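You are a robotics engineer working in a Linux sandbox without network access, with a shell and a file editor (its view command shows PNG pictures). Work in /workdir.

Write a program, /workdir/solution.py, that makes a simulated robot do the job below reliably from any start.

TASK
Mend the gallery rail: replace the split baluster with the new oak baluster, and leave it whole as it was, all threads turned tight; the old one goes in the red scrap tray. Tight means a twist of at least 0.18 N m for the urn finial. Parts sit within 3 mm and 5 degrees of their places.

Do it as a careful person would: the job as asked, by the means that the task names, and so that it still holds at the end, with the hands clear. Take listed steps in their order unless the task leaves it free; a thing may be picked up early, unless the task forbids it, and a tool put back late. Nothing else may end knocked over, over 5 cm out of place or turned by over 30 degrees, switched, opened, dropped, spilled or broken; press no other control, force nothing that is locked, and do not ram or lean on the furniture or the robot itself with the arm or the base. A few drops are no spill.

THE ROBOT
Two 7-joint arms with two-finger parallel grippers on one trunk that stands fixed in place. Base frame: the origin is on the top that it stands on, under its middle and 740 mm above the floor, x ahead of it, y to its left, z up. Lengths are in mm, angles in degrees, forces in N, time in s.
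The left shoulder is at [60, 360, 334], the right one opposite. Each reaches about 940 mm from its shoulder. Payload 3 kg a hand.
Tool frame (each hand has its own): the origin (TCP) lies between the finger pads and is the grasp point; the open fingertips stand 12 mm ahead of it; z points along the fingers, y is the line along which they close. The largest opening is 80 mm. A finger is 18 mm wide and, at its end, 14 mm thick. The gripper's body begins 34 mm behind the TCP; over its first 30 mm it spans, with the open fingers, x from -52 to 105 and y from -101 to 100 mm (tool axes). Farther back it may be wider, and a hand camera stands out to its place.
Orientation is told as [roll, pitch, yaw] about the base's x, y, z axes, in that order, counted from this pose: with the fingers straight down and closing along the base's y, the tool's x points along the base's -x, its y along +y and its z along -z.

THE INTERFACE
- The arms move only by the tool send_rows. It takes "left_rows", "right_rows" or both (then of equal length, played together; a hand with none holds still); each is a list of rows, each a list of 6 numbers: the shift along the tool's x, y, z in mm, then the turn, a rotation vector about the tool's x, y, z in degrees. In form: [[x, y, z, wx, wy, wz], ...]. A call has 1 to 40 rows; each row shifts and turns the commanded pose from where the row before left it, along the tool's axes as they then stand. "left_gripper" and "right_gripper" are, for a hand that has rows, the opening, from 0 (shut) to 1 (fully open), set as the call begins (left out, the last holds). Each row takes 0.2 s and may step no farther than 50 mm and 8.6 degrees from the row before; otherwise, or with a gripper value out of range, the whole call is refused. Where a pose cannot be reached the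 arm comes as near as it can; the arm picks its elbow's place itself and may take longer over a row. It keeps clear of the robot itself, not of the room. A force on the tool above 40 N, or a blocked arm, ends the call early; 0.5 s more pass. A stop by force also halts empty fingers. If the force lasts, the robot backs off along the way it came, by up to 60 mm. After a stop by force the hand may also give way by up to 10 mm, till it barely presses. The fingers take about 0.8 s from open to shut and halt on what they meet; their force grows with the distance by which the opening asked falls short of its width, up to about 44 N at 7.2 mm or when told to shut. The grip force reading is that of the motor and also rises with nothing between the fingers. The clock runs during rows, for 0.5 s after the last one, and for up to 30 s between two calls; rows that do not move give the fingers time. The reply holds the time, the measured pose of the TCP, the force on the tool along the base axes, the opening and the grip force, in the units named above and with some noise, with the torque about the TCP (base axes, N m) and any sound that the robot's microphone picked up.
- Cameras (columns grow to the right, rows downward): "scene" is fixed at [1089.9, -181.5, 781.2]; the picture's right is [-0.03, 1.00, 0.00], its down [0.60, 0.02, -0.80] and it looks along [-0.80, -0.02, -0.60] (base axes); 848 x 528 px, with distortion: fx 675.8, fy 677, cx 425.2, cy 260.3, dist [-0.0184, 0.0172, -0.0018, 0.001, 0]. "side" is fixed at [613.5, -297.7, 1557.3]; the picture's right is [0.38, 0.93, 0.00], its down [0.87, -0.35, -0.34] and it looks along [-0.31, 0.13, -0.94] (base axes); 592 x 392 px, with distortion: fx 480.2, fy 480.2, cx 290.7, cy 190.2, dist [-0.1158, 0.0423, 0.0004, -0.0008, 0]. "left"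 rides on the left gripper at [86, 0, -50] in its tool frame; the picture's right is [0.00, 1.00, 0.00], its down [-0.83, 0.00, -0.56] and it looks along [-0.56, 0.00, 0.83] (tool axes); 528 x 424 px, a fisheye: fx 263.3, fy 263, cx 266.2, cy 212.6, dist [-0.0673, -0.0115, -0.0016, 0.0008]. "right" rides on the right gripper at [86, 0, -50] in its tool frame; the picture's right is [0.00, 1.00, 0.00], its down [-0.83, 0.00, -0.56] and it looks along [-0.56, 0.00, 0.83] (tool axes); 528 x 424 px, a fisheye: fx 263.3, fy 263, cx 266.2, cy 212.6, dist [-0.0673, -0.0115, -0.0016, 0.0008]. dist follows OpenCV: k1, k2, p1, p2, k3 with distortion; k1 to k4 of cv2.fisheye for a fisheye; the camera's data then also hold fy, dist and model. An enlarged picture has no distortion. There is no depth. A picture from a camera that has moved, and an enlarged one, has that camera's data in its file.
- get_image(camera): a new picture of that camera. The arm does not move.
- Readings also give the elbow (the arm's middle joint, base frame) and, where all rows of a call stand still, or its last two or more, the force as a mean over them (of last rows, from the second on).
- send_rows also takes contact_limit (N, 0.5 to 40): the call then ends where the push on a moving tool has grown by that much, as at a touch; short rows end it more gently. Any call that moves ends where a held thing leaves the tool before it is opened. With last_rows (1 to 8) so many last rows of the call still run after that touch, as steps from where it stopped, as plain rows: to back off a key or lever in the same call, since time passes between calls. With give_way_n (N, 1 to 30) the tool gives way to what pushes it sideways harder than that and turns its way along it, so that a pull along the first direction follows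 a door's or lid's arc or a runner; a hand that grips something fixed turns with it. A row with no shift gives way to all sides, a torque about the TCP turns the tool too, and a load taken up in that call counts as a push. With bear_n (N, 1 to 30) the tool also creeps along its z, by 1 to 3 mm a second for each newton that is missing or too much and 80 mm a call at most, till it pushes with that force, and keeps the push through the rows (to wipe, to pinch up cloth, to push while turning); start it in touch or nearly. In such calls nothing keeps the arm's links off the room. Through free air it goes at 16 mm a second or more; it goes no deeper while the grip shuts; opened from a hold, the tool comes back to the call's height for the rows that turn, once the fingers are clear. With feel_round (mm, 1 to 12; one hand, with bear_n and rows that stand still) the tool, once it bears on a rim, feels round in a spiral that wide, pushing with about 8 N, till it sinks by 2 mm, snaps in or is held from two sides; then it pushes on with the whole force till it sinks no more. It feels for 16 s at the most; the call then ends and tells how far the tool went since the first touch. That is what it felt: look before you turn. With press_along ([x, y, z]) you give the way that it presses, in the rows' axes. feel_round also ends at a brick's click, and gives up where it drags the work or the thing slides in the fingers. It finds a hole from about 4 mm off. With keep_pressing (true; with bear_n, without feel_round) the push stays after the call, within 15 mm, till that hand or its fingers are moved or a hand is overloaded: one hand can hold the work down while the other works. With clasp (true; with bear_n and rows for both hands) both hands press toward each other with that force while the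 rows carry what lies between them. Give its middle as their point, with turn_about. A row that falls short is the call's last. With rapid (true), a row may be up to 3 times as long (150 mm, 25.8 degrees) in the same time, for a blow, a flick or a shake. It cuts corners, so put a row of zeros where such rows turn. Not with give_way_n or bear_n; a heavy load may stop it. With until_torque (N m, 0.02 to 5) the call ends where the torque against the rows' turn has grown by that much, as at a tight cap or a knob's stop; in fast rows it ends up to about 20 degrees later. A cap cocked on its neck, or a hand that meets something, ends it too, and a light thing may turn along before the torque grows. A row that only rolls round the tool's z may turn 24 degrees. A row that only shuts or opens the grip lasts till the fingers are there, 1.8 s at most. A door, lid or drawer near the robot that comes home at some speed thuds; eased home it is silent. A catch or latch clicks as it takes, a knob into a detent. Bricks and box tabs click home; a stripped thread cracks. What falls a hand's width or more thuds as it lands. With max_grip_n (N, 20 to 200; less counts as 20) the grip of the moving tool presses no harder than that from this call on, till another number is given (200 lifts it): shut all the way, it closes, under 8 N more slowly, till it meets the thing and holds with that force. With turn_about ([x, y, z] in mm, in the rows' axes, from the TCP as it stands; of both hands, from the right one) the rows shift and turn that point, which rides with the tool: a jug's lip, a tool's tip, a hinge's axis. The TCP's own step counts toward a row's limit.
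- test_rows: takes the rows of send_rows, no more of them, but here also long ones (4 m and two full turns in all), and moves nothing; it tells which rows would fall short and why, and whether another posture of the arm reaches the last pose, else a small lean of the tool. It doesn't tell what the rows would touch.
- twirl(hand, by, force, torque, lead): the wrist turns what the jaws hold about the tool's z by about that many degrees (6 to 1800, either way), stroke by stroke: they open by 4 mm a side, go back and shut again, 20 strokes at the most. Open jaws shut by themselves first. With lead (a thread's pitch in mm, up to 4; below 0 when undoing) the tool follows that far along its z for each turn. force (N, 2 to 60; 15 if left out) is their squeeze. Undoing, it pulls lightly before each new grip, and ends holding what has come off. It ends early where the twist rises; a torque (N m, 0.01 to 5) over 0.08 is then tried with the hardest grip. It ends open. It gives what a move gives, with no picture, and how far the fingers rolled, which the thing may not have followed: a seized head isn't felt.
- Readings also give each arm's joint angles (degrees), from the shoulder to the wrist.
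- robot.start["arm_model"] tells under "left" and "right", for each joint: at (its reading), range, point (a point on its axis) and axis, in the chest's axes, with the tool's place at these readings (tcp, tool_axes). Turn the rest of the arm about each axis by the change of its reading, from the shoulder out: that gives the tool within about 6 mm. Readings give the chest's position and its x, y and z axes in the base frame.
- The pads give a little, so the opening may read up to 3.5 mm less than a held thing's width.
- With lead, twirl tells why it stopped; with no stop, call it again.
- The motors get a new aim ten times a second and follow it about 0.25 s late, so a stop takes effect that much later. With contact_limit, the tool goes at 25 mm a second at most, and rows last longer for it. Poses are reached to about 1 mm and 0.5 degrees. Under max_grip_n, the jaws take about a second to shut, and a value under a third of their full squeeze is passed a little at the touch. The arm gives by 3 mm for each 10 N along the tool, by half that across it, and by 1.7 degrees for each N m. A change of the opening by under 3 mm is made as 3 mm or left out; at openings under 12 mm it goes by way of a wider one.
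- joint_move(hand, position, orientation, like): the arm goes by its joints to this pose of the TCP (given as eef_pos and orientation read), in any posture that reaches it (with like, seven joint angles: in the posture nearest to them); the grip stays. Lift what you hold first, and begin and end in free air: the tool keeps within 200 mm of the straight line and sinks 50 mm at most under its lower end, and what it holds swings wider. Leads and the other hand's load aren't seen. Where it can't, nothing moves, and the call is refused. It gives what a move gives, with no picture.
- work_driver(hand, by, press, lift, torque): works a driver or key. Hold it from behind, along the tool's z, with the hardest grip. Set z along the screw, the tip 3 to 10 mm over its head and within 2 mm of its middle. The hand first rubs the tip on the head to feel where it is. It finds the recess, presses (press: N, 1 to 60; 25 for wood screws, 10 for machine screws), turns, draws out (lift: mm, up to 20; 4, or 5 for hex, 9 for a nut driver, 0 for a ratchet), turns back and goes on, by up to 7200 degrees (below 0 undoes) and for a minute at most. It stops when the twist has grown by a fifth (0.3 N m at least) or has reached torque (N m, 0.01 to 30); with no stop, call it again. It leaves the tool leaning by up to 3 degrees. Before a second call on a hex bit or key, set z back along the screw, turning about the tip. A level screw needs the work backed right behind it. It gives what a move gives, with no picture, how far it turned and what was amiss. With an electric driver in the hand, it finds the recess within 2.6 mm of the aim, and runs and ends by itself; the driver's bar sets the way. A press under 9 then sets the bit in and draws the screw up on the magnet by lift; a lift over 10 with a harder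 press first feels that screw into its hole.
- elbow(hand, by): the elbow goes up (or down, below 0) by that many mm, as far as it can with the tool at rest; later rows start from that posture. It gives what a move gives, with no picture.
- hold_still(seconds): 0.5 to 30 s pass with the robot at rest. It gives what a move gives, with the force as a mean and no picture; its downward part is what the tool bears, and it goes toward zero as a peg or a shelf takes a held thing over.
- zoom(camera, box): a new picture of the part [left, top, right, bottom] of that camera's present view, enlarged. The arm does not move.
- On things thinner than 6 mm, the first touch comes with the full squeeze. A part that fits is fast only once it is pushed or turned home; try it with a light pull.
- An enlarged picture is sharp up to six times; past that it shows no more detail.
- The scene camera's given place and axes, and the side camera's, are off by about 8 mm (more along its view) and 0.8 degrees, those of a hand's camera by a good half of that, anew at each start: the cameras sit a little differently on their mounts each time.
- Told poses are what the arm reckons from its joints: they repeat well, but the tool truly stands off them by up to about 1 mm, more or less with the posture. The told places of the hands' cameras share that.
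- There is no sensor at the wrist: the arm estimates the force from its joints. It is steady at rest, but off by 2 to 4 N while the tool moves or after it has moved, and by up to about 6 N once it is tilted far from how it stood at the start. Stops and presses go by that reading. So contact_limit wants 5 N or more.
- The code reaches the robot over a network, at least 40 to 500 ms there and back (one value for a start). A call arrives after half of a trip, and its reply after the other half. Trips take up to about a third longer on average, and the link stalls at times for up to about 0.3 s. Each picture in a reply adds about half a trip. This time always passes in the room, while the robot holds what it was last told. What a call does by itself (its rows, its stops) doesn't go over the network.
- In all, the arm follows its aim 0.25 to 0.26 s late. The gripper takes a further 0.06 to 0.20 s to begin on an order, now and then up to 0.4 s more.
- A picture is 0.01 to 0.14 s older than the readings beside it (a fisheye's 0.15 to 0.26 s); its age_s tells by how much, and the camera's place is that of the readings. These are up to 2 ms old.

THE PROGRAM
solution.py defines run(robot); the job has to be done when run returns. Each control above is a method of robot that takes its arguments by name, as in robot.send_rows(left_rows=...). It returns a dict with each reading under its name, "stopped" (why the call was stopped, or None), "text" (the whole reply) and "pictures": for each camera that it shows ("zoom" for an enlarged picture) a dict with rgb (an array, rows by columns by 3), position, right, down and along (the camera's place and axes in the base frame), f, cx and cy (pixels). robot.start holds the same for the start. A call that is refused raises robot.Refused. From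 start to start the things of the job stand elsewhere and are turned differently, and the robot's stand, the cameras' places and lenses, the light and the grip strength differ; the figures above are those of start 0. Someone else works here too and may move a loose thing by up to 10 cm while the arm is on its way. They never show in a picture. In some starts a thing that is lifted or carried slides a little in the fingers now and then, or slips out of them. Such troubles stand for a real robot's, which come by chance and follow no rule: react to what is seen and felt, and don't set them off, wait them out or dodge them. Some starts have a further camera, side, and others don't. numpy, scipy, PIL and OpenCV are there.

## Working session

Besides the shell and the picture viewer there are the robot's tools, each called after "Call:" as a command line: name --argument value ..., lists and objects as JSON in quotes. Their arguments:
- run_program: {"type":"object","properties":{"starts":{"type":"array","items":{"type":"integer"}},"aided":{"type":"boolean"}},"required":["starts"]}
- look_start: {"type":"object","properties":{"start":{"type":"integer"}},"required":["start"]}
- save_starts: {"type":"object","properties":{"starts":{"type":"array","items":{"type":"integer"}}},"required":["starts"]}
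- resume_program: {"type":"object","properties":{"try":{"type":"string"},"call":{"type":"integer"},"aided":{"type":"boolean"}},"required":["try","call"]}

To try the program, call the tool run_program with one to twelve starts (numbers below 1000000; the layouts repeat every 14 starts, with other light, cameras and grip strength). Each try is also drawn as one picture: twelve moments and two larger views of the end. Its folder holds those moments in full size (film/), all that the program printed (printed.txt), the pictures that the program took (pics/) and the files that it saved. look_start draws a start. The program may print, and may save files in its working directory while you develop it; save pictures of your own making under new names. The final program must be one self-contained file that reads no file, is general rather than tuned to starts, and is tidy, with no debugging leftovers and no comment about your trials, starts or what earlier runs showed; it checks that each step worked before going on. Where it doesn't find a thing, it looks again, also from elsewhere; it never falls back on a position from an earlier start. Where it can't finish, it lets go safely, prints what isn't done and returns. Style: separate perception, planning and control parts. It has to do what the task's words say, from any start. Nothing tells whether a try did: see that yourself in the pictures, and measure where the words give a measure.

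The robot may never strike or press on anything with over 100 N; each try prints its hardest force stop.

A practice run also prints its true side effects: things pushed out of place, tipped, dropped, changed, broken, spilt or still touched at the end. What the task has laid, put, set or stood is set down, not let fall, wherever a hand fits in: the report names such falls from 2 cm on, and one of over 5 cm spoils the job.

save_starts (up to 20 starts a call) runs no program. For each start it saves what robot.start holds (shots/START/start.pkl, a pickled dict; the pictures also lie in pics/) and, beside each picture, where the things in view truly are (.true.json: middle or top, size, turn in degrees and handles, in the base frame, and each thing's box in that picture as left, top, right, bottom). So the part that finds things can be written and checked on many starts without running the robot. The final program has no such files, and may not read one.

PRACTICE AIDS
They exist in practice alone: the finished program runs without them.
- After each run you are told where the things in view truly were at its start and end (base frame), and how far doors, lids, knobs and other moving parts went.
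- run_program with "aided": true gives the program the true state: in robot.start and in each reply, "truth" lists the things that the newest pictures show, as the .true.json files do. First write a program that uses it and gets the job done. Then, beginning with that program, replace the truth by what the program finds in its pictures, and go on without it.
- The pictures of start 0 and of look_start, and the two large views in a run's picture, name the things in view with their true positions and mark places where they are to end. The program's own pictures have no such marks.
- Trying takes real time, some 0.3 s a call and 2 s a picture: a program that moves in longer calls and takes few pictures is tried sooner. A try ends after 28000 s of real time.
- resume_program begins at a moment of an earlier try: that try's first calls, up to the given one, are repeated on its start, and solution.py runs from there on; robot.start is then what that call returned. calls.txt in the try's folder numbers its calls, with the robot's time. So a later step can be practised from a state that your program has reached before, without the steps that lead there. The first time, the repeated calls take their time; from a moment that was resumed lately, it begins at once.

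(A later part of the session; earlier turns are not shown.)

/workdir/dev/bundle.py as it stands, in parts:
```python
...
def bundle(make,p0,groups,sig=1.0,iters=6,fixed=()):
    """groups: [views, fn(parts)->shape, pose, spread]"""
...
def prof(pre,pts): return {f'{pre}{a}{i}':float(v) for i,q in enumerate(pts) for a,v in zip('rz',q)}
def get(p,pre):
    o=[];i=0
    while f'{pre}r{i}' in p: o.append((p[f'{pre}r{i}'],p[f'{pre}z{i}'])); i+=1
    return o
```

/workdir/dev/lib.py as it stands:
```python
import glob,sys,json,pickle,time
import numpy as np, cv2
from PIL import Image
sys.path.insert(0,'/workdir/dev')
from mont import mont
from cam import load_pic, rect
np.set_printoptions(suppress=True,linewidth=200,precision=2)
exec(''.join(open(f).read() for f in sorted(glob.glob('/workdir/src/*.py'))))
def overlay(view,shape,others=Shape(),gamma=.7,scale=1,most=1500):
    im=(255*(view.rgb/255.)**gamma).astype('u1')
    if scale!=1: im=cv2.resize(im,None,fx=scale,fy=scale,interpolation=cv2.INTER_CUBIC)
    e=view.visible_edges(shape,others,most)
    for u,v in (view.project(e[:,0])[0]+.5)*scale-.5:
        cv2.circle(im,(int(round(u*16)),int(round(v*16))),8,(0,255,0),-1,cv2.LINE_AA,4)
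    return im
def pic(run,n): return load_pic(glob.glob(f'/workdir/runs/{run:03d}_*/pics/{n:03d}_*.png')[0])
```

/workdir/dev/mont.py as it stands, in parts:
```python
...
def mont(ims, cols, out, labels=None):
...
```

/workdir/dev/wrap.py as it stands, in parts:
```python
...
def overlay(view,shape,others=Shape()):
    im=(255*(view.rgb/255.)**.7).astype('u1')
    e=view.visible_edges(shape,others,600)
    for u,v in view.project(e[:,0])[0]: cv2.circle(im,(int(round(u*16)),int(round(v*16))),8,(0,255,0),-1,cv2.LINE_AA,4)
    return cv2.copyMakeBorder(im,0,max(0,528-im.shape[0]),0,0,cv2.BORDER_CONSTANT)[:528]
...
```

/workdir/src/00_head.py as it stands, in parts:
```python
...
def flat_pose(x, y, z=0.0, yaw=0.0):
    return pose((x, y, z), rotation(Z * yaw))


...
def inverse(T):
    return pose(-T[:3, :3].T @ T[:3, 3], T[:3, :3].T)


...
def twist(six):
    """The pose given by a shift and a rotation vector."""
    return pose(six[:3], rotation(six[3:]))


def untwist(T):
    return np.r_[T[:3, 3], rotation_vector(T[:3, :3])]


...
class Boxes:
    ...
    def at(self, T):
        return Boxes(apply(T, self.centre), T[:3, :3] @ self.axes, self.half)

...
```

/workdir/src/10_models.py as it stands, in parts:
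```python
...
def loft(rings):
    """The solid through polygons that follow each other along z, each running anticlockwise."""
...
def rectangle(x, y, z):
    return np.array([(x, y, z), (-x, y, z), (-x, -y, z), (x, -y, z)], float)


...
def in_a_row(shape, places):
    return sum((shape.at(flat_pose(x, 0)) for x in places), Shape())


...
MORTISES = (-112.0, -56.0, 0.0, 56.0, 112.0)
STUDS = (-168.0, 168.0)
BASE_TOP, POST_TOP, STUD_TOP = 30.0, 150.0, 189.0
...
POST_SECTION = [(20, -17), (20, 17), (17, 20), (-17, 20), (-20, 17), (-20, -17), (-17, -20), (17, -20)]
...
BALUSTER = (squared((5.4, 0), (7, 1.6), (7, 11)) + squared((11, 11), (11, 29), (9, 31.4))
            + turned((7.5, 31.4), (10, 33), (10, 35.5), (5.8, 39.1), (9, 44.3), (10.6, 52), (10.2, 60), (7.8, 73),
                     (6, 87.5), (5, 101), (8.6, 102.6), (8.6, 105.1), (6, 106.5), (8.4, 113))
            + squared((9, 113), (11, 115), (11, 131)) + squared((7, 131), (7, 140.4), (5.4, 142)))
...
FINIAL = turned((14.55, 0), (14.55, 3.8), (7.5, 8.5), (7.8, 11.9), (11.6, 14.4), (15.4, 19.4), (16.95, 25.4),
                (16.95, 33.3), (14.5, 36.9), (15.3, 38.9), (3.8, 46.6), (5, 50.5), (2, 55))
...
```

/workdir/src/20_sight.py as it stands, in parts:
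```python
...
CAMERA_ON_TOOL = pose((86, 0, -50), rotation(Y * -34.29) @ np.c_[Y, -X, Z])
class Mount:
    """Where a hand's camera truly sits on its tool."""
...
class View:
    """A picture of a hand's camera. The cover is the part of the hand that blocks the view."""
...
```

```bash
cd /workdir; cat dev/t4.py dev/t5.py dev/mont.py dev/cam.py; ls runs; ls runs/010_start9 | head -80; cut -c1-250 runs/010_start9/log.txt | grep -v joint_move | head -90
```

```text
from bundle import *
m=Mount(CAMERA_ON_TOOL); G=flat_pose(258,57,0,47)
p0=dict(by=34,bz=26,by2=28,bz2=29,by3=22,top=30,mo=7.5,po=20,pc=16,sr=3,sc=1,sz=189,sx=168,tn=7,tc=1.4,tz=1.4,bl=11,b1=29,b2=31.5,br=8.5,b3=113,b4=115,br2=8.5,
 sub_c=1,sub_w=20,sub_m=7.5,sub_h=3.75,top_h=3.75)
p0.update(prof('t',[(10,33),(10,35.5),(6.3,39.5),(9,45),(10.6,53),(10.2,60),(8,73),(6.3,85),(5.2,101),(8.5,103.5),(8.5,105.5),(6.2,108)]))
p0.update(prof('f',[(14,0),(14,3),(7,8),(7,11),(12,16),(16,24),(17,30),(16,35),(15,36),(16,37),(10,43),(3.5,46),(5,50),(2,55)]))
p0.update(prof('m',[(22, 0), (25.5, 5), (25.5, 12), (22, 16), (16, 18)]))
def make(p):
    a,c=p['po'],p['pc']; sec=[(a,-c),(a,c),(c,a),(-c,a),(-a,c),(-a,-c),(-c,-a),(c,-a)]
    frame=moulding(400,(p['by'],0),(p['by'],p['bz']),(p['by2'],p['bz2']),(p['by3'],p['top']))+in_a_row(hole(rectangle(p['mo'],p['mo'],p['top'])),MORTISES)+in_a_row(loft([[(x,y,z) for x,y in sec] for z in (p['top'],150)])+turned((p['sr'],150),(p['sr'],p['sz']-p['sc']),(p['sr']-p['sc'],p['sz'])),(-p['sx'],p['sx']))
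    t=p['tn']; b=p['bl']
    bal=squared((t-p['tc'],0),(t,p['tz']),(t,p['top']-19))+squared((b,p['top']-19),(b,p['b1']),(p['br'],p['b2']))+turned((7.5,p['b2']),*get(p,'t'),(8.4,p['b3']))+squared((p['br2'],p['b3']),(b,p['b4']),(b,131))+squared((t,131),(t,142-p['tz']),(t-p['tc'],142))
    w=p['sub_w']
    sub=moulding(380,(w,0),(w,14-p['sub_c']),(w-p['sub_c'],14))+in_a_row(hole(rectangle(p['sub_m'],p['sub_m'],14)),MORTISES)+in_a_row(hole(circle(p['sub_h'],14)),STUDS)
    top=moulding(394,*get(p,'m'))+in_a_row(hole(circle(p['top_h'],18)),STUDS)
    return dict(frame=frame,bal=bal,sub=sub,top=top,fin=turned(*get(p,'f')))
up=lambda z,x=0:flat_pose(x,0,z)
four=lambda s:s['frame']+in_a_row(s['bal'].at(up(19)),(-112,-56,0,112))
five=lambda s:s['frame']+in_a_row(s['bal'].at(up(19)),MORTISES)
V=lambda r,*ns:[View(pic(r,n),m) for n in ns]
sp=[3,3,3,.6,.6,.6]; GR=G@twist([.4,-9.3,2.7,0,0.2,0.1])
if __name__=='__main__':
  groups=[[V(7,111,112,113,114),four,GR,sp],[V(7,118,119,120,121),four,GR,sp],[V(5,96,97,98,99),five,G,sp],[V(5,101),five,G,sp],
    [V(5,75,76,78,79),lambda s:five(s)+s['sub'].at(up(150)),G@twist([-3,-3,2,0,0,0]),sp]]
  p=bundle(make,p0,groups,fixed=[k for k in p0 if k[0] in 'fm' and k[1] in 'rz']+['top_h'])
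  s=make(p)
  mont([overlay(v,g[1](s).at(g[2])) for g,i in ((groups[0],0),(groups[1],0),(groups[1],1),(groups[2],2),(groups[2],3),(groups[4],1)) for v in [g[0][i]]],3,'view/a.png')
  ims=[]
  F=G@up(182,168)@twist([-1,0,4,0,0,0])
  for r,n,T in ((3,9,F),(7,114,None)):
    v=V(r,n)[0]
    if T is None: T=fit_pose([v],FINIAL,flat_pose(400,400,0),[20,20,3,.5,.5,.1]).pose
    else: T=fit_pose([v],FINIAL,T,[3,3,3,.5,.5,.1]).pose
    print(T[:3,3]); ims.append(overlay(v,FINIAL.at(T),scale=1.5))
  mont(ims,2,'view/b.png')
from bundle import *
m=Mount(CAMERA_ON_TOOL); V=lambda r,*ns:[View(pic(r,n),m) for n in ns]
p0=prof('f',[(14.5,0),(14.5,3),(11,6.5),(7.5,8.5),(7.5,11),(11.5,14.5),(15,19),(17,26),(17,33),(14.5,37),(15.5,38.5),(10,43),(4,46.5),(5,50.5),(1.8,55)])
make=lambda p: turned(*get(p,'f'))
sp=[3,3,3,.5,.5,.1]; I=lambda s:s
gs=[[V(7,114),I,flat_pose(408,380,4),sp],[V(3,9),I,flat_pose(369,176,186),sp],[V(3,7),I,flat_pose(370,179,186),sp],[V(3,17),I,flat_pose(369,176,190),sp],[V(4,31),I,flat_pose(397,397,4),sp],[V(4,25),I,flat_pose(369,177,238),sp]]
p=bundle(make,p0,gs,fixed=['fz0','fz14'])
print([(round(a,1),round(b,1)) for a,b in np.array(get(p,'f')).tolist()])
mont([overlay(g[0][0],make(p).at(g[2])) for g in gs],3,'view/a.png')
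import sys, numpy as np
from PIL import Image, ImageDraw
def mont(ims, cols, out, labels=None):
    ims=[Image.open(i).convert('RGB') if isinstance(i,str) else (Image.fromarray(i) if isinstance(i,np.ndarray) else i) for i in ims]
    w=max(i.width for i in ims); h=max(i.height for i in ims)
    rows=(len(ims)+cols-1)//cols
    M=Image.new('RGB',(w*cols,h*rows))
    for k,i in enumerate(ims):
        M.paste(i,((k%cols)*w,(k//cols)*h))
        if labels: ImageDraw.Draw(M).text(((k%cols)*w+3,(k//cols)*h+3),str(labels[k]),fill=(255,255,0))
    M.save(out)
if __name__=='__main__':
    mont(sys.argv[3:],int(sys.argv[1]),sys.argv[2],[s[-28:] for s in sys.argv[3:]])
import numpy as np, cv2, json, pickle
from PIL import Image
def load_pic(path):
    d=json.load(open(path.replace('.png','.json')))
    d={k:(np.array(v) if isinstance(v,list) else v) for k,v in d.items()}
    d['rgb']=np.array(Image.open(path).convert('RGB'))
    return d
def proj(p,P):
    P=np.asarray(P,float)
    R=np.array([p['right'],p['down'],p['along']])
    c=(P-p['position'])@R.T
    x,y,z=c[...,0],c[...,1],c[...,2]
    m=p.get('model'); fy=p.get('fy',p['f'])
    if m=='fisheye':
        r=np.hypot(x,y); th=np.arctan2(r,z); k=p['dist']; t2=th*th
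        td=th*(1+t2*(k[0]+t2*(k[1]+t2*(k[2]+t2*k[3]))))
        s=td/np.maximum(r,1e-9); u,v=x*s,y*s; ok=th<1.35
    else:
        ok=z>1; z=np.maximum(z,1); u,v=x/z,y/z
        if m=='radial':
            k1,k2,p1,p2,k3=p['dist']; r2=u*u+v*v; ok&=r2<2; f=1+r2*(k1+r2*(k2+r2*k3))
            u,v=u*f+2*p1*u*v+p2*(r2+2*u*u), v*f+p1*(r2+2*v*v)+2*p2*u*v
    return np.stack([u*p['f']+p['cx'],v*fy+p['cy']],-1),ok
def ortho(p,z=0,x0=-600,x1=900,y0=-750,y1=750,s=3):
    xs=np.arange(x1,x0,-s); ys=np.arange(y1,y0,-s)
    X,Y=np.meshgrid(xs,ys,indexing='ij')
    uv,ok=proj(p,np.stack([X,Y,np.full(X.shape,z)],-1))
    uv[~ok]=-100
    return cv2.remap(p['rgb'],uv[...,0].astype('f4'),uv[...,1].astype('f4'),cv2.INTER_LINEAR)
def rect(p,O,U,V,ur,vr,s=8,grid=10):
    us=np.arange(ur[0],ur[1],1/s); vs=np.arange(vr[1],vr[0],-1/s)
    A,B=np.meshgrid(us,vs)
    uv,ok=proj(p,np.array(O)+A[...,None]*np.array(U)+B[...,None]*np.array(V)); uv[~ok]=-99
    o=cv2.remap(p['rgb'],uv[...,0].astype('f4'),uv[...,1].astype('f4'),cv2.INTER_CUBIC)
    o=(255*(o/255.)**.7).astype('u1')
    for u in range(int(np.ceil(ur[0]/grid))*grid,int(ur[1]),grid):
        x=int(round((u-ur[0])*s)); o[::4,x]=(0,255,255); cv2.putText(o,str(u),(x+2,12),0,.4,(255,255,0))
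    for v in range(int(np.ceil((vr[0]+.5)/grid))*grid,int(vr[1]),grid):
        y=int(round((vr[1]-v)*s)); o[y,::4]=(0,255,255); cv2.putText(o,str(v),(2,y-2),0,.4,(255,255,0))
    return o
002_start9
003_start7
004_start7
005_start7
007_start7
008_start7
009_start0
010_start9
calls.txt
film
film.png
fit001.jpg
fit002.jpg
fit003.jpg
fit004.jpg
fit005.jpg
fit006.jpg
fit007.jpg
fit008.jpg
fit009.jpg
fit010.jpg
fit011.jpg
fit012.jpg
fit013.jpg
fit014.jpg
fit015.jpg
fit016.jpg
fit017.jpg
fit018.jpg
fit019.jpg
fit020.jpg
fit021.jpg
fit022.jpg
fit023.jpg
fit024.jpg
fit025.jpg
fit026.jpg
fit027.jpg
fit028.jpg
fit029.jpg
fit030.jpg
fit031.jpg
fit032.jpg
fit033.jpg
fit034.jpg
fit035.jpg
fit036.jpg
fit037.jpg
fit038.jpg
fit039.jpg
fit040.jpg
fit041.jpg
fit042.jpg
fit043.jpg
fit044.jpg
fit045.jpg
fit046.jpg
fit047.jpg
fit048.jpg
log.txt
pics
printed.txt
solution.py
state_0125_cal.pkl
#9 6s send_rows l rows=1:[0.0, 0.0, 0.0, 0.0, 0.0, 0.0] t=15.9 p=[535.8,205.7,439.7] o=[0.0,0.3,162.3] F=[0.1,-1.6,-1.5] M=[0.18,-0.03,0.1] w=80.0/0.0
#10 8s get_image l 
     TRUTH galleryb[121,-100,95]/45/0 oakbalus[42,-179,90]/45/0 oakbalus[81,-139,90]/45/0 oakbalus[121,-100,90]/45/0 oakbalus[383,-63,11]/42/90 oakbalus[200,-21,90]/45/0 mortised[121,-100,157]/45/0 moldedto[121,-100,173]/45/0 urnfinia[2,-219,209]/45/
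#14 10s send_rows l rows=1:[0.0, 0.0, 0.0, 0.0, 0.0, 0.0] t=22.0 p=[372.7,-173.5,439.8] o=[0.0,-0.1,120.4] F=[-1.1,0.7,-1.5] M=[-0.22,-0.26,0.04] w=80.0/0.1
#15 11s get_image l 
#18 12s send_rows l rows=1:[0.0, 0.0, 0.0, 0.0, 0.0, 0.0] t=25.3 p=[111.3,-292.2,440.1] o=[-0.1,-0.2,94.4] F=[-0.2,0.8,-1.2] M=[-0.18,0.06,0.06] w=80.0/0.1
#19 13s get_image l 
#22 14s send_rows l rows=1:[0.0, 0.0, 0.0, 0.0, 0.0, 0.0] t=29.7 p=[76.4,84.1,440.2] o=[-0.2,-0.1,152.5] F=[0.1,-1.8,0.8] M=[0.19,0.0,0.07] w=80.0/0.1
#23 15s get_image l 
   fit1 find_gallery d=[-5.91  0.2  -2.36  0.25 -0.15  1.39] at=[ 120.61 -103.96   -2.36] yaw=45.39 m=0.67 n=480 sd=[1.62 0.52 1.18 0.18 0.14 0.11]
   fit2 find_gallery d=[-5.32  3.03 -0.76  0.13 -0.35  0.93] at=[ 119.07 -101.51   -0.76] yaw=44.93 m=0.65 n=639 sd=[0.46 0.58 0.77 0.18 0.23 0.21]
   fit3 find_gallery d=[-6.03  4.74  1.33  0.23  0.03  1.31] at=[ 117.37 -100.78    1.33] yaw=45.31 m=0.52 n=544 sd=[0.81 0.55 1.1  0.16 0.21 0.15]
   fit4 find_gallery d=[-4.1   2.91 -1.87  0.25 -0.62  1.23] at=[ 120.03 -100.76   -1.87] yaw=45.23 m=0.65 n=369 sd=[0.58 0.28 0.7  0.11 0.33 0.09]
   fit5 find_gallery d=[-21.7    3.3   -6.22   0.48  -0.69  -1.93] at=[132.09 -87.7   -6.22] yaw=42.07 m=0.50 n=471 sd=[1.93 0.54 1.43 0.2  0.17 0.12]
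   fit6 find_gallery d=[14.19  3.42  0.04  0.42  0.2   1.41] at=[157.83 -62.69   0.04] yaw=45.41 m=0.44 n=631 sd=[0.61 0.89 1.3  0.22 0.37 0.31]
   fit7 find_gallery d=[14.19  5.85  0.94  0.31  0.35  1.56] at=[156.14 -60.93   0.94] yaw=45.56 m=0.46 n=522 sd=[0.96 0.6  1.4  0.19 0.21 0.16]
   fit8 find_gallery d=[-4.91  3.69  4.23 -0.17  0.03  0.97] at=[143.9  -75.76   4.23] yaw=44.97 m=0.50 n=368 sd=[0.82 0.31 1.05 0.12 0.46 0.11]
   fit9 find_gallery d=[27.97  1.14 -2.9   0.31 -0.02  1.39] at=[ 119.33 -104.75   -2.9 ] yaw=45.39 m=0.66 n=484 sd=[1.66 0.54 1.23 0.18 0.15 0.12]
   fit10 find_gallery d=[-3.72  3.25 -1.    0.23 -0.08  1.11] at=[  95.06 -125.25   -1.  ] yaw=45.11 m=0.42 n=626 sd=[0.72 0.78 1.11 0.21 0.32 0.28]
   fit11 find_gallery d=[-1.14  4.34  2.91  0.37 -0.26  1.08] at=[  96.16 -122.66    2.91] yaw=45.08 m=0.32 n=542 sd=[1.   0.71 1.47 0.2  0.41 0.24]
   fit12 find_gallery d=[ 1.13  3.59  3.72 -0.17 -0.01  1.24] at=[  98.32 -121.63    3.72] yaw=45.24 m=0.48 n=349 sd=[0.93 0.32 1.19 0.13 0.43 0.11]
   fit13 find_gallery d=[-8.5  -4.93  3.73  0.25  0.09 -1.35] at=[167.31 -59.45   3.73] yaw=42.65 m=0.40 n=486 sd=[2.44 0.61 1.8  0.2  0.18 0.14]
   fit14 find_gallery d=[-17.31  -0.99   0.51   0.44   0.12   1.32] at=[158.23 -62.74   0.51] yaw=45.32 m=0.44 n=626 sd=[0.62 0.86 1.23 0.21 0.37 0.32]
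   fit15 find_gallery d=[-16.26   1.93   0.55   0.27   0.36   1.54] at=[156.97 -59.91   0.55] yaw=45.54 m=0.46 n=522 sd=[0.98 0.61 1.43 0.18 0.2  0.15]
   fit16 find_gallery d=[-13.     0.22   6.55  -0.2   -0.3    1.  ] at=[160.5  -58.87   6.55] yaw=45.00 m=0.51 n=366 sd=[0.78 0.3  1.08 0.12 0.46 0.11]
#28 25s send_rows l rows=1:[0.0, 0.0, 0.0, 0.0, 0.0, 0.0] t=42.5 p=[230.9,-213.0,383.1] o=[-0.1,-14.9,135.5] F=[-2.0,0.3,0.1] M=[-0.12,-0.19,-0.08] w=80.0/0.0
#29 26s get_image l 
   fit17 calibrate d=[ 0.67  3.84 -1.39  0.17 -0.29 -0.41] at=[ 118.35 -100.78   -1.39] yaw=44.97 m=0.66 n=641 sd=[0.28 0.38 0.43 0.15 0.2  0.18]
#30 27s zoom l box=[120, 102, 272, 254]
#31 27s zoom l box=[261, 103, 412, 254]
   fit18 calibrate d=[-0.77  0.09  1.24 -0.03  0.    0.06] at=[ 117.74 -101.27   -0.16] yaw=45.03 m=0.61 n=1275 sd=[0.1  0.13 0.15 0.05 0.07 0.06]
#33 29s send_rows l rows=1:[0.0, 0.0, 0.0, 0.0, 0.0, 0.0] t=46.0 p=[121.4,-158.2,359.9] o=[0.1,0.0,90.4] F=[0.1,0.2,-0.5] M=[-0.27,0.01,-0.03] w=80.0/0.1
#34 29s get_image l 
   fit19 calibrate d=[ 1.35  4.79 -0.81 -0.06 -0.28 -0.3 ] at=[118.15 -99.64  -0.81] yaw=45.09 m=0.60 n=447 sd=[0.35 0.25 0.54 0.11 0.18 0.09]
#35 30s zoom l box=[112, 85, 340, 313]
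#36 31s zoom l box=[276, 45, 445, 214]
   fit20 calibrate d=[-0.37  0.91  0.64  0.17  0.18  0.09] at=[117.24 -99.26  -0.17] yaw=45.17 m=0.66 n=915 sd=[0.17 0.12 0.3  0.05 0.09 0.04]
#42 36s send_rows l rows=1:[0.0, 0.0, 0.0, 0.0, 0.0, 0.0] t=57.0 p=[83.9,-142.9,359.6] o=[0.2,-0.2,45.5] F=[0.2,1.1,-1.7] M=[-0.16,-0.01,-0.06] w=80.0/0.1
#43 36s get_image l 
   fit21 calibrate d=[ 3.82  5.41 -0.3  -0.37 -0.27 -0.32] at=[119.44 -97.43  -0.3 ] yaw=45.07 m=0.72 n=181 sd=[0.47 0.65 0.39 0.2  0.16 0.04]
#44 37s zoom l box=[184, 0, 365, 181]
#45 38s zoom l box=[183, 163, 361, 341]
   fit22 calibrate d=[-0.92  1.19  1.09  0.2   0.33  0.09] at=[117.94 -97.24   0.78] yaw=45.15 m=0.66 n=391 sd=[0.25 0.31 0.19 0.09 0.08 0.02]
#51 44s send_rows l rows=1:[0.0, 0.0, 0.0, 0.0, 0.0, 0.0] t=71.1 p=[67.7,-104.6,359.4] o=[0.1,0.2,0.5] F=[0.6,-0.8,-0.2] M=[0.07,0.09,-0.06] w=80.0/0.1
#52 45s get_image l 
   fit23 calibrate d=[ 5.18  4.79 -0.85 -0.34  0.09 -0.38] at=[120.84 -96.91  -0.85] yaw=45.01 m=0.58 n=396 sd=[0.37 0.25 0.54 0.1  0.18 0.08]
#53 46s zoom l box=[98, 43, 260, 205]
#54 46s zoom l box=[200, 86, 424, 310]
   fit24 calibrate d=[ 0.29  0.34  2.62 -0.31  0.28 -0.02] at=[120.8  -96.45   1.77] yaw=44.99 m=0.58 n=792 sd=[0.17 0.11 0.31 0.05 0.08 0.04]
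#58 48s send_rows l rows=1:[0.0, 0.0, 0.0, 0.0, 0.0, 0.0] t=76.2 p=[38.8,-23.6,337.1] o=[0.1,-14.8,-44.5] F=[0.8,1.3,-0.6] M=[0.0,-0.12,0.01] w=80.0/0.0
#59 49s get_image l 
     TRUTH leaflet[-299,-173,133]/60/0
   fit25 calibrate d=[ 5.52  3.05 -0.51 -0.08  0.21 -0.28] at=[122.31 -97.89  -0.51] yaw=45.10 m=0.66 n=630 sd=[0.24 0.31 0.32 0.12 0.17 0.16]
#60 50s zoom l box=[97, 89, 276, 268]
#61 50s zoom l box=[262, 89, 440, 267]
   fit26 calibrate d=[ 0.67 -0.68  0.56 -0.16  0.02 -0.  ] at=[123.27 -97.89   0.05] yaw=45.10 m=0.61 n=1266 sd=[0.1  0.13 0.13 0.05 0.07 0.06]
#63 52s send_rows l rows=1:[0.0, 0.0, 0.0, 0.0, 0.0, 0.0] t=80.3 p=[121.0,-51.2,359.1] o=[0.0,0.1,-89.5] F=[-2.7,0.3,-0.3] M=[-0.06,-0.29,-0.12] w=80.0/0.0
#64 53s get_image l 
   fit27 calibrate d=[ 5.2   1.22 -0.1  -0.04  0.1  -0.32] at=[123.4 -99.4  -0.1] yaw=45.07 m=0.60 n=442 sd=[0.36 0.26 0.51 0.11 0.19 0.08]
#65 53s zoom l box=[111, 85, 336, 310]
#66 54s zoom l box=[278, 40, 445, 207]
   fit28 calibrate d=[ 0.33 -0.94  1.74 -0.39 -0.2   0.13] at=[124.3  -99.83   1.64] yaw=45.20 m=0.60 n=915 sd=[0.17 0.12 0.31 0.06 0.09 0.04]
#68 55s send_rows l rows=1:[0.0, 0.0, 0.0, 0.0, 0.0, 0.0] t=84.1 p=[159.0,-66.2,359.3] o=[-0.3,0.0,-134.4] F=[-1.1,0.5,-0.5] M=[-0.17,-0.21,-0.04] w=80.0/0.0
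#69 56s get_image l 
   fit29 calibrate d=[ 4.26  1.04  0.93  0.44 -0.26 -0.28] at=[ 122.86 -100.19    0.93] yaw=45.11 m=0.72 n=177 sd=[0.54 0.63 0.43 0.19 0.17 0.04]
#70 56s zoom l box=[181, 0, 356, 175]
#71 57s zoom l box=[177, 160, 357, 340]
   fit30 calibrate d=[ 0.85 -0.9   1.06 -0.11 -0.33  0.07] at=[ 124.09 -100.24    1.98] yaw=45.18 m=0.71 n=397 sd=[0.24 0.29 0.19 0.09 0.08 0.02]
#73 58s send_rows l rows=1:[0.0, 0.0, 0.0, 0.0, 0.0, 0.0] t=87.9 p=[175.0,-104.2,359.6] o=[0.1,-0.1,-179.5] F=[-0.6,1.1,-1.7] M=[-0.11,-0.06,-0.02] w=80.0/0.0
#74 59s get_image l 
   fit31 calibrate d=[ 0.77  1.04  0.16  0.49 -0.19 -0.38] at=[ 120.41 -102.67    0.16] yaw=45.01 m=0.60 n=448 sd=[0.36 0.26 0.52 0.11 0.19 0.09]
#75 60s zoom l box=[88, 41, 258, 211]
#76 60s zoom l box=[196, 87, 420, 311]
   fit32 calibrate d=[-0.19  0.07  0.35  0.12 -0.11 -0.02] at=[ 120.23 -102.77    0.51] yaw=44.99 m=0.60 n=901 sd=[0.2  0.12 0.32 0.06 0.1  0.04]
   MOUNT [-4.47  0.72  0.17  0.16  0.08  0.29] frame [120.6  -99.59   0.11  -0.01  -0.01  44.92] misfit [0.59 1.21 0.99 2.21 0.57 2.42 3.29 1.9 ]
#84 66s send_rows r rows=1:[0.0, 0.0, 0.0, 0.0, 0.0, 0.0] t=101.8 p=[201.4,-182.5,335.8] o=[0.1,-14.9,135.0] F=[0.7,0.2,1.9] M=[-0.05,-0.12,-0.07] w=80.0/0.1
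#85 67s get_image r 
   fit33 calibrate d=[-2.84  0.34  1.78 -0.13  0.28 -0.04] at=[ 118.35 -101.35    1.89] yaw=44.88 m=0.65 n=649 sd=[0.23 0.32 0.32 0.13 0.16 0.16]
#86 68s zoom r box=[96, 92, 274, 270]
#87 68s zoom r box=[260, 93, 437, 270]
   fit34 calibrate d=[-0.76  0.37  0.68 -0.1   0.13  0.14] at=[ 117.55 -101.61    2.57] yaw=45.02 m=0.63 n=1297 sd=[0.1  0.13 0.12 0.05 0.07 0.06]
#89 70s send_rows r rows=1:[0.0, 0.0, 0.0, 0.0, 0.0, 0.0] t=106.1 p=[119.5,-154.2,357.9] o=[-0.1,0.1,90.1] F=[0.8,0.0,2.0] M=[0.05,0.07,-0.01] w=80.0/0.0
#90 70s get_image r 
   fit35 calibrate d=[-2.74  2.97  1.63  0.27  1.    0.08] at=[116.56 -99.41   1.74] yaw=45.01 m=0.57 n=444 sd=[0.38 0.26 0.52 0.11 0.18 0.09]
#91 71s zoom r box=[115, 90, 335, 310]
#92 72s zoom r box=[279, 42, 445, 208]
   fit36 calibrate d=[-0.08  0.82  0.53  0.1  -0.04  0.04] at=[115.93 -98.88   2.28] yaw=45.05 m=0.62 n=926 sd=[0.18 0.12 0.28 0.05 0.09 0.04]
#94 73s send_rows r rows=1:[0.0, 0.0, 0.0, 0.0, 0.0, 0.0] t=109.8 p=[81.6,-138.1,358.1] o=[-0.1,-0.1,45.1] F=[-0.2,1.3,0.8] M=[-0.15,0.03,0.14] w=80.0/0.1
#95 74s get_image r 
   fit37 calibrate d=[ 0.53  3.09  2.17  0.25  0.68 -0.06] at=[118.78 -97.03   2.28] yaw=44.87 m=0.72 n=184 sd=[0.47 0.6  0.39 0.18 0.15 0.04]
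```

View /workdir/start0/pics/000_scene.png

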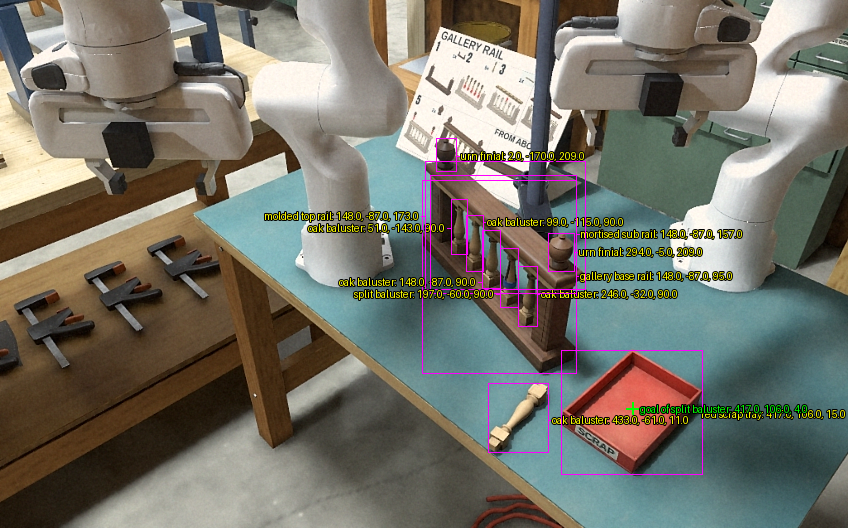

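```bash
cd /workdir; ls runs/010_start9/pics | grep png | tr '\n' ' '; grep MOUNT runs/010_start9/log.txt; cd dev; python3 mont.py 4 view/a.png ../runs/010_start9/fit0{18,20,22,24}.jpg >/dev/null; python3 -c "
from mont import mont
mont(['../runs/010_start9/fit%03d.jpg'%n for n in (18,20,22,30)],2,'view/a.png')"
```

```text
000_left.png 000_right.png 000_scene.png 000_side.png 013_left.png 019_left.png 023_left.png 028_left.png 036_left.png 037_zoom.png 038_zoom.png 041_left.png 042_zoom.png 043_zoom.png 052_left.png 053_zoom.png 054_zoom.png 063_left.png 064_zoom.png 065_zoom.png 071_left.png 072_zoom.png 073_zoom.png 077_left.png 078_zoom.png 079_zoom.png 082_left.png 083_zoom.png 084_zoom.png 088_left.png 089_zoom.png 090_zoom.png 102_right.png 103_zoom.png 104_zoom.png 107_right.png 108_zoom.png 109_zoom.png 113_right.png 114_zoom.png 115_zoom.png 118_right.png 119_zoom.png 120_zoom.png 128_right.png 129_zoom.png 130_zoom.png 133_right.png 134_zoom.png 135_zoom.png 139_right.png 140_zoom.png 141_zoom.png 144_right.png 145_zoom.png 146_zoom.png    MOUNT [-4.47  0.72  0.17  0.16  0.08  0.29] frame [120.6  -99.59   0.11  -0.01  -0.01  44.92] misfit [0.59 1.21 0.99 2.21 0.57 2.42 3.29 1.9 ]
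   MOUNT [-2.04 -4.34  0.48 -0.35 -0.4  -0.11] frame [121.87 -99.33   0.35   0.01   0.05  44.76] misfit [1.22 2.02 3.66 2.11 1.83 1.09 3.1  2.03]
```

View /workdir/dev/view/a.png

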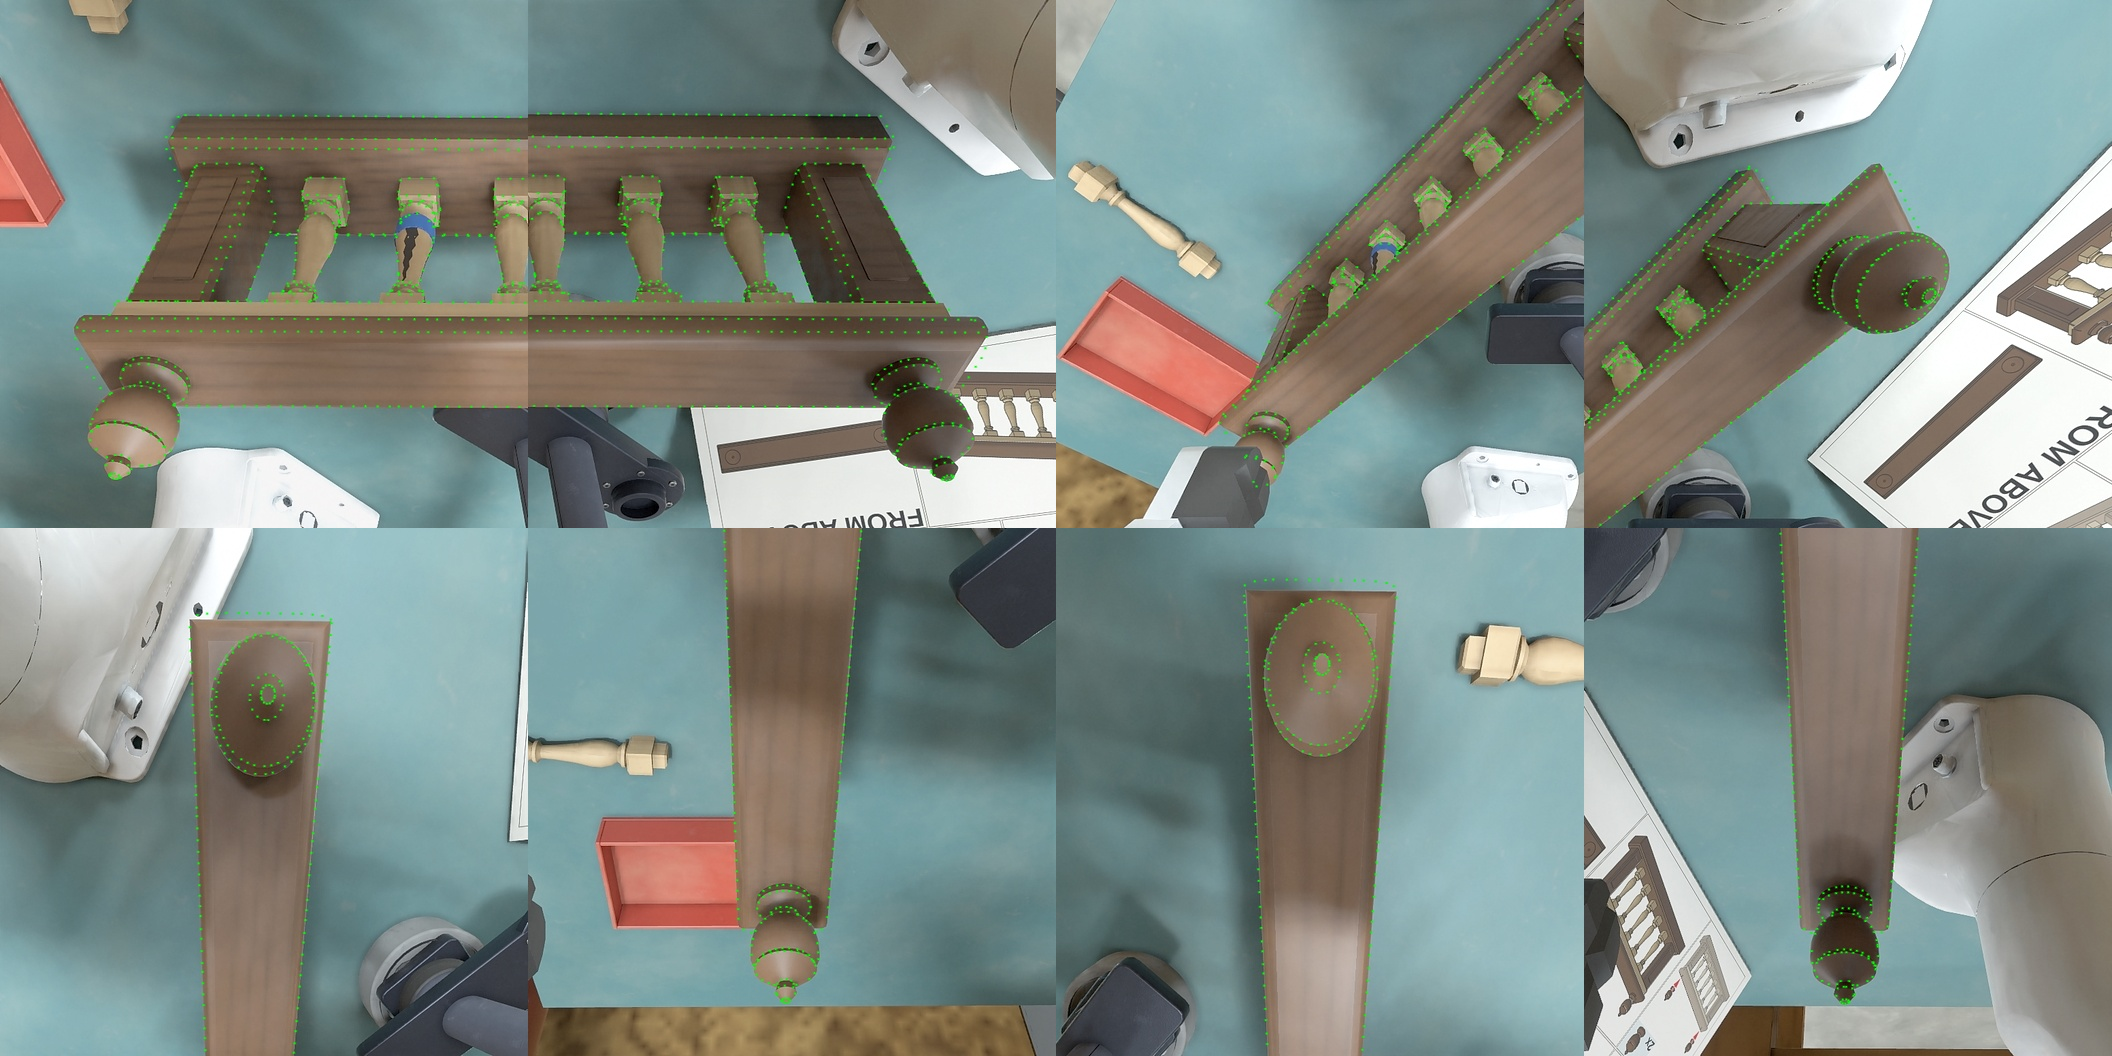

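```bash
cd /workdir/dev; cat > t8.py <<'E'
from bundle import *
mL,mR=Mount(),Mount(); mL.pose=CAMERA_ON_TOOL@twist([-4.47,0.72,0.17,0.16,0.08,0.29]); mR.pose=CAMERA_ON_TOOL@twist([-2.04,-4.34,0.48,-0.35,-0.4,-0.11])
G=flat_pose(120.8,-99.6,0,44.9)
p0=dict(bx=200,by=34,bz=26,bx2=196,by2=30,subx=190,suby=20,subc=.8,f1=-168,f2=168,fy1=0,fy2=0,ty=0,tx=0)
p0.update(prof('m',[(22,0),(25.5,4),(25.5,9),(23,14),(18,18)]))
def make(p):
    frame=(loft([rectangle(p['bx'],p['by'],0),rectangle(p['bx'],p['by'],p['bz']),rectangle(p['bx2'],p['by2'],30)])
         + in_a_row(loft([[(x, y, z) for x, y in POST_SECTION] for z in (BASE_TOP, POST_TOP)]), STUDS))
    c=p['subc']
    sub=loft([rectangle(p['subx'],p['suby'],0),rectangle(p['subx'],p['suby'],14-c),rectangle(p['subx']-c,p['suby']-c,14)])
    top=loft([rectangle(171.5+r,r,z) for r,z in get(p,'m')])
    return frame+in_a_row(BALUSTER.at(flat_pose(0,0,19)),MORTISES)+sub.at(flat_pose(0,0,150))+top.at(flat_pose(p['tx'],p['ty'],164))+FINIAL.at(flat_pose(p['f1'],p['fy1'],182))+FINIAL.at(flat_pose(p['f2'],p['fy2'],182))
sp=[1.5,1.5,1.5,.3,.3,.3]
gs=[[[View(pic(10,n+k),m) for k in (1,2)],lambda s:s,G,sp] for m,ns in ((mL,(36,41,52,63,71,77,82,88)),(mR,(102,107,113,118,128,133,139,144))) for n in ns]
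p=bundle(make,p0,gs,sig=2,iters=8,fixed=['mz0','mz4'])
for g in gs: print(untwist(inverse(G)@g[2]))
s=make(p)
mont([overlay(g[0][i],s.at(g[2]),most=500) for g in (gs[0],gs[1],gs[2],gs[7]) for i in (0,1)],4,'view/a.png')
E
time python3 t8.py
```

```text
match [0.73 0.7  0.7  0.66 0.71 0.66 0.72 0.67 0.74 0.68 0.7  0.64 0.67 0.63 0.71 0.65]
bx=199.82(0.04) by=33.81(0.01) bz=25.29(0.04) bx2=196.27(0.05) by2=30.03(0.02) subx=189.63(0.08) suby=18.99(0.02) subc=0.80(2.00) f1=-167.78(0.02) f2=167.95(0.02) fy1=-0.13(0.02) fy2=-0.16(0.02) ty=-0.12(0.02) tx=0.02(0.02) mr0=23.04(0.03) mr1=25.51(0.02) mz1=2.63(0.04) mr2=25.63(0.01) mz2=12.04(0.05) mr3=23.34(0.05) mz3=16.17(0.05) mr4=20.65(0.17)
[-0.32  0.88 -0.79  0.24  0.03  0.02]
[-0.04  0.02 -0.46  0.02  0.    0.04]
[ 0.19  0.59 -0.09  0.06 -0.1   0.03]
[ 0.05  0.07 -0.28 -0.11 -0.1   0.01]
[-0.2  -0.61 -0.65 -0.34 -0.05  0.06]
[ 0.03 -0.14 -0.36 -0.17  0.03  0.  ]
[ 0.49  0.25  0.71 -0.02 -0.27  0.08]
[-0.35  0.08 -0.13  0.04 -0.   -0.04]
[ 1.35  0.99 -0.17  0.34  0.08 -0.09]
[ 0.54 -0.38 -0.4   0.08  0.14 -0.07]
[-0.57 -0.12  0.88  0.16  0.4  -0.1 ]
[ 0.02 -0.51 -0.05 -0.05  0.17 -0.1 ]
[ 0.96 -2.67 -0.17 -0.38  0.06 -0.21]
[ 0.92 -0.99  0.01 -0.09  0.07 -0.16]
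[ 1.7  -0.73  0.83 -0.03 -0.14 -0.09]
[ 0.96 -0.64  0.06  0.1   0.1  -0.2 ]
real	0m27.008s
user	0m44.542s
sys	0m0.762s
```

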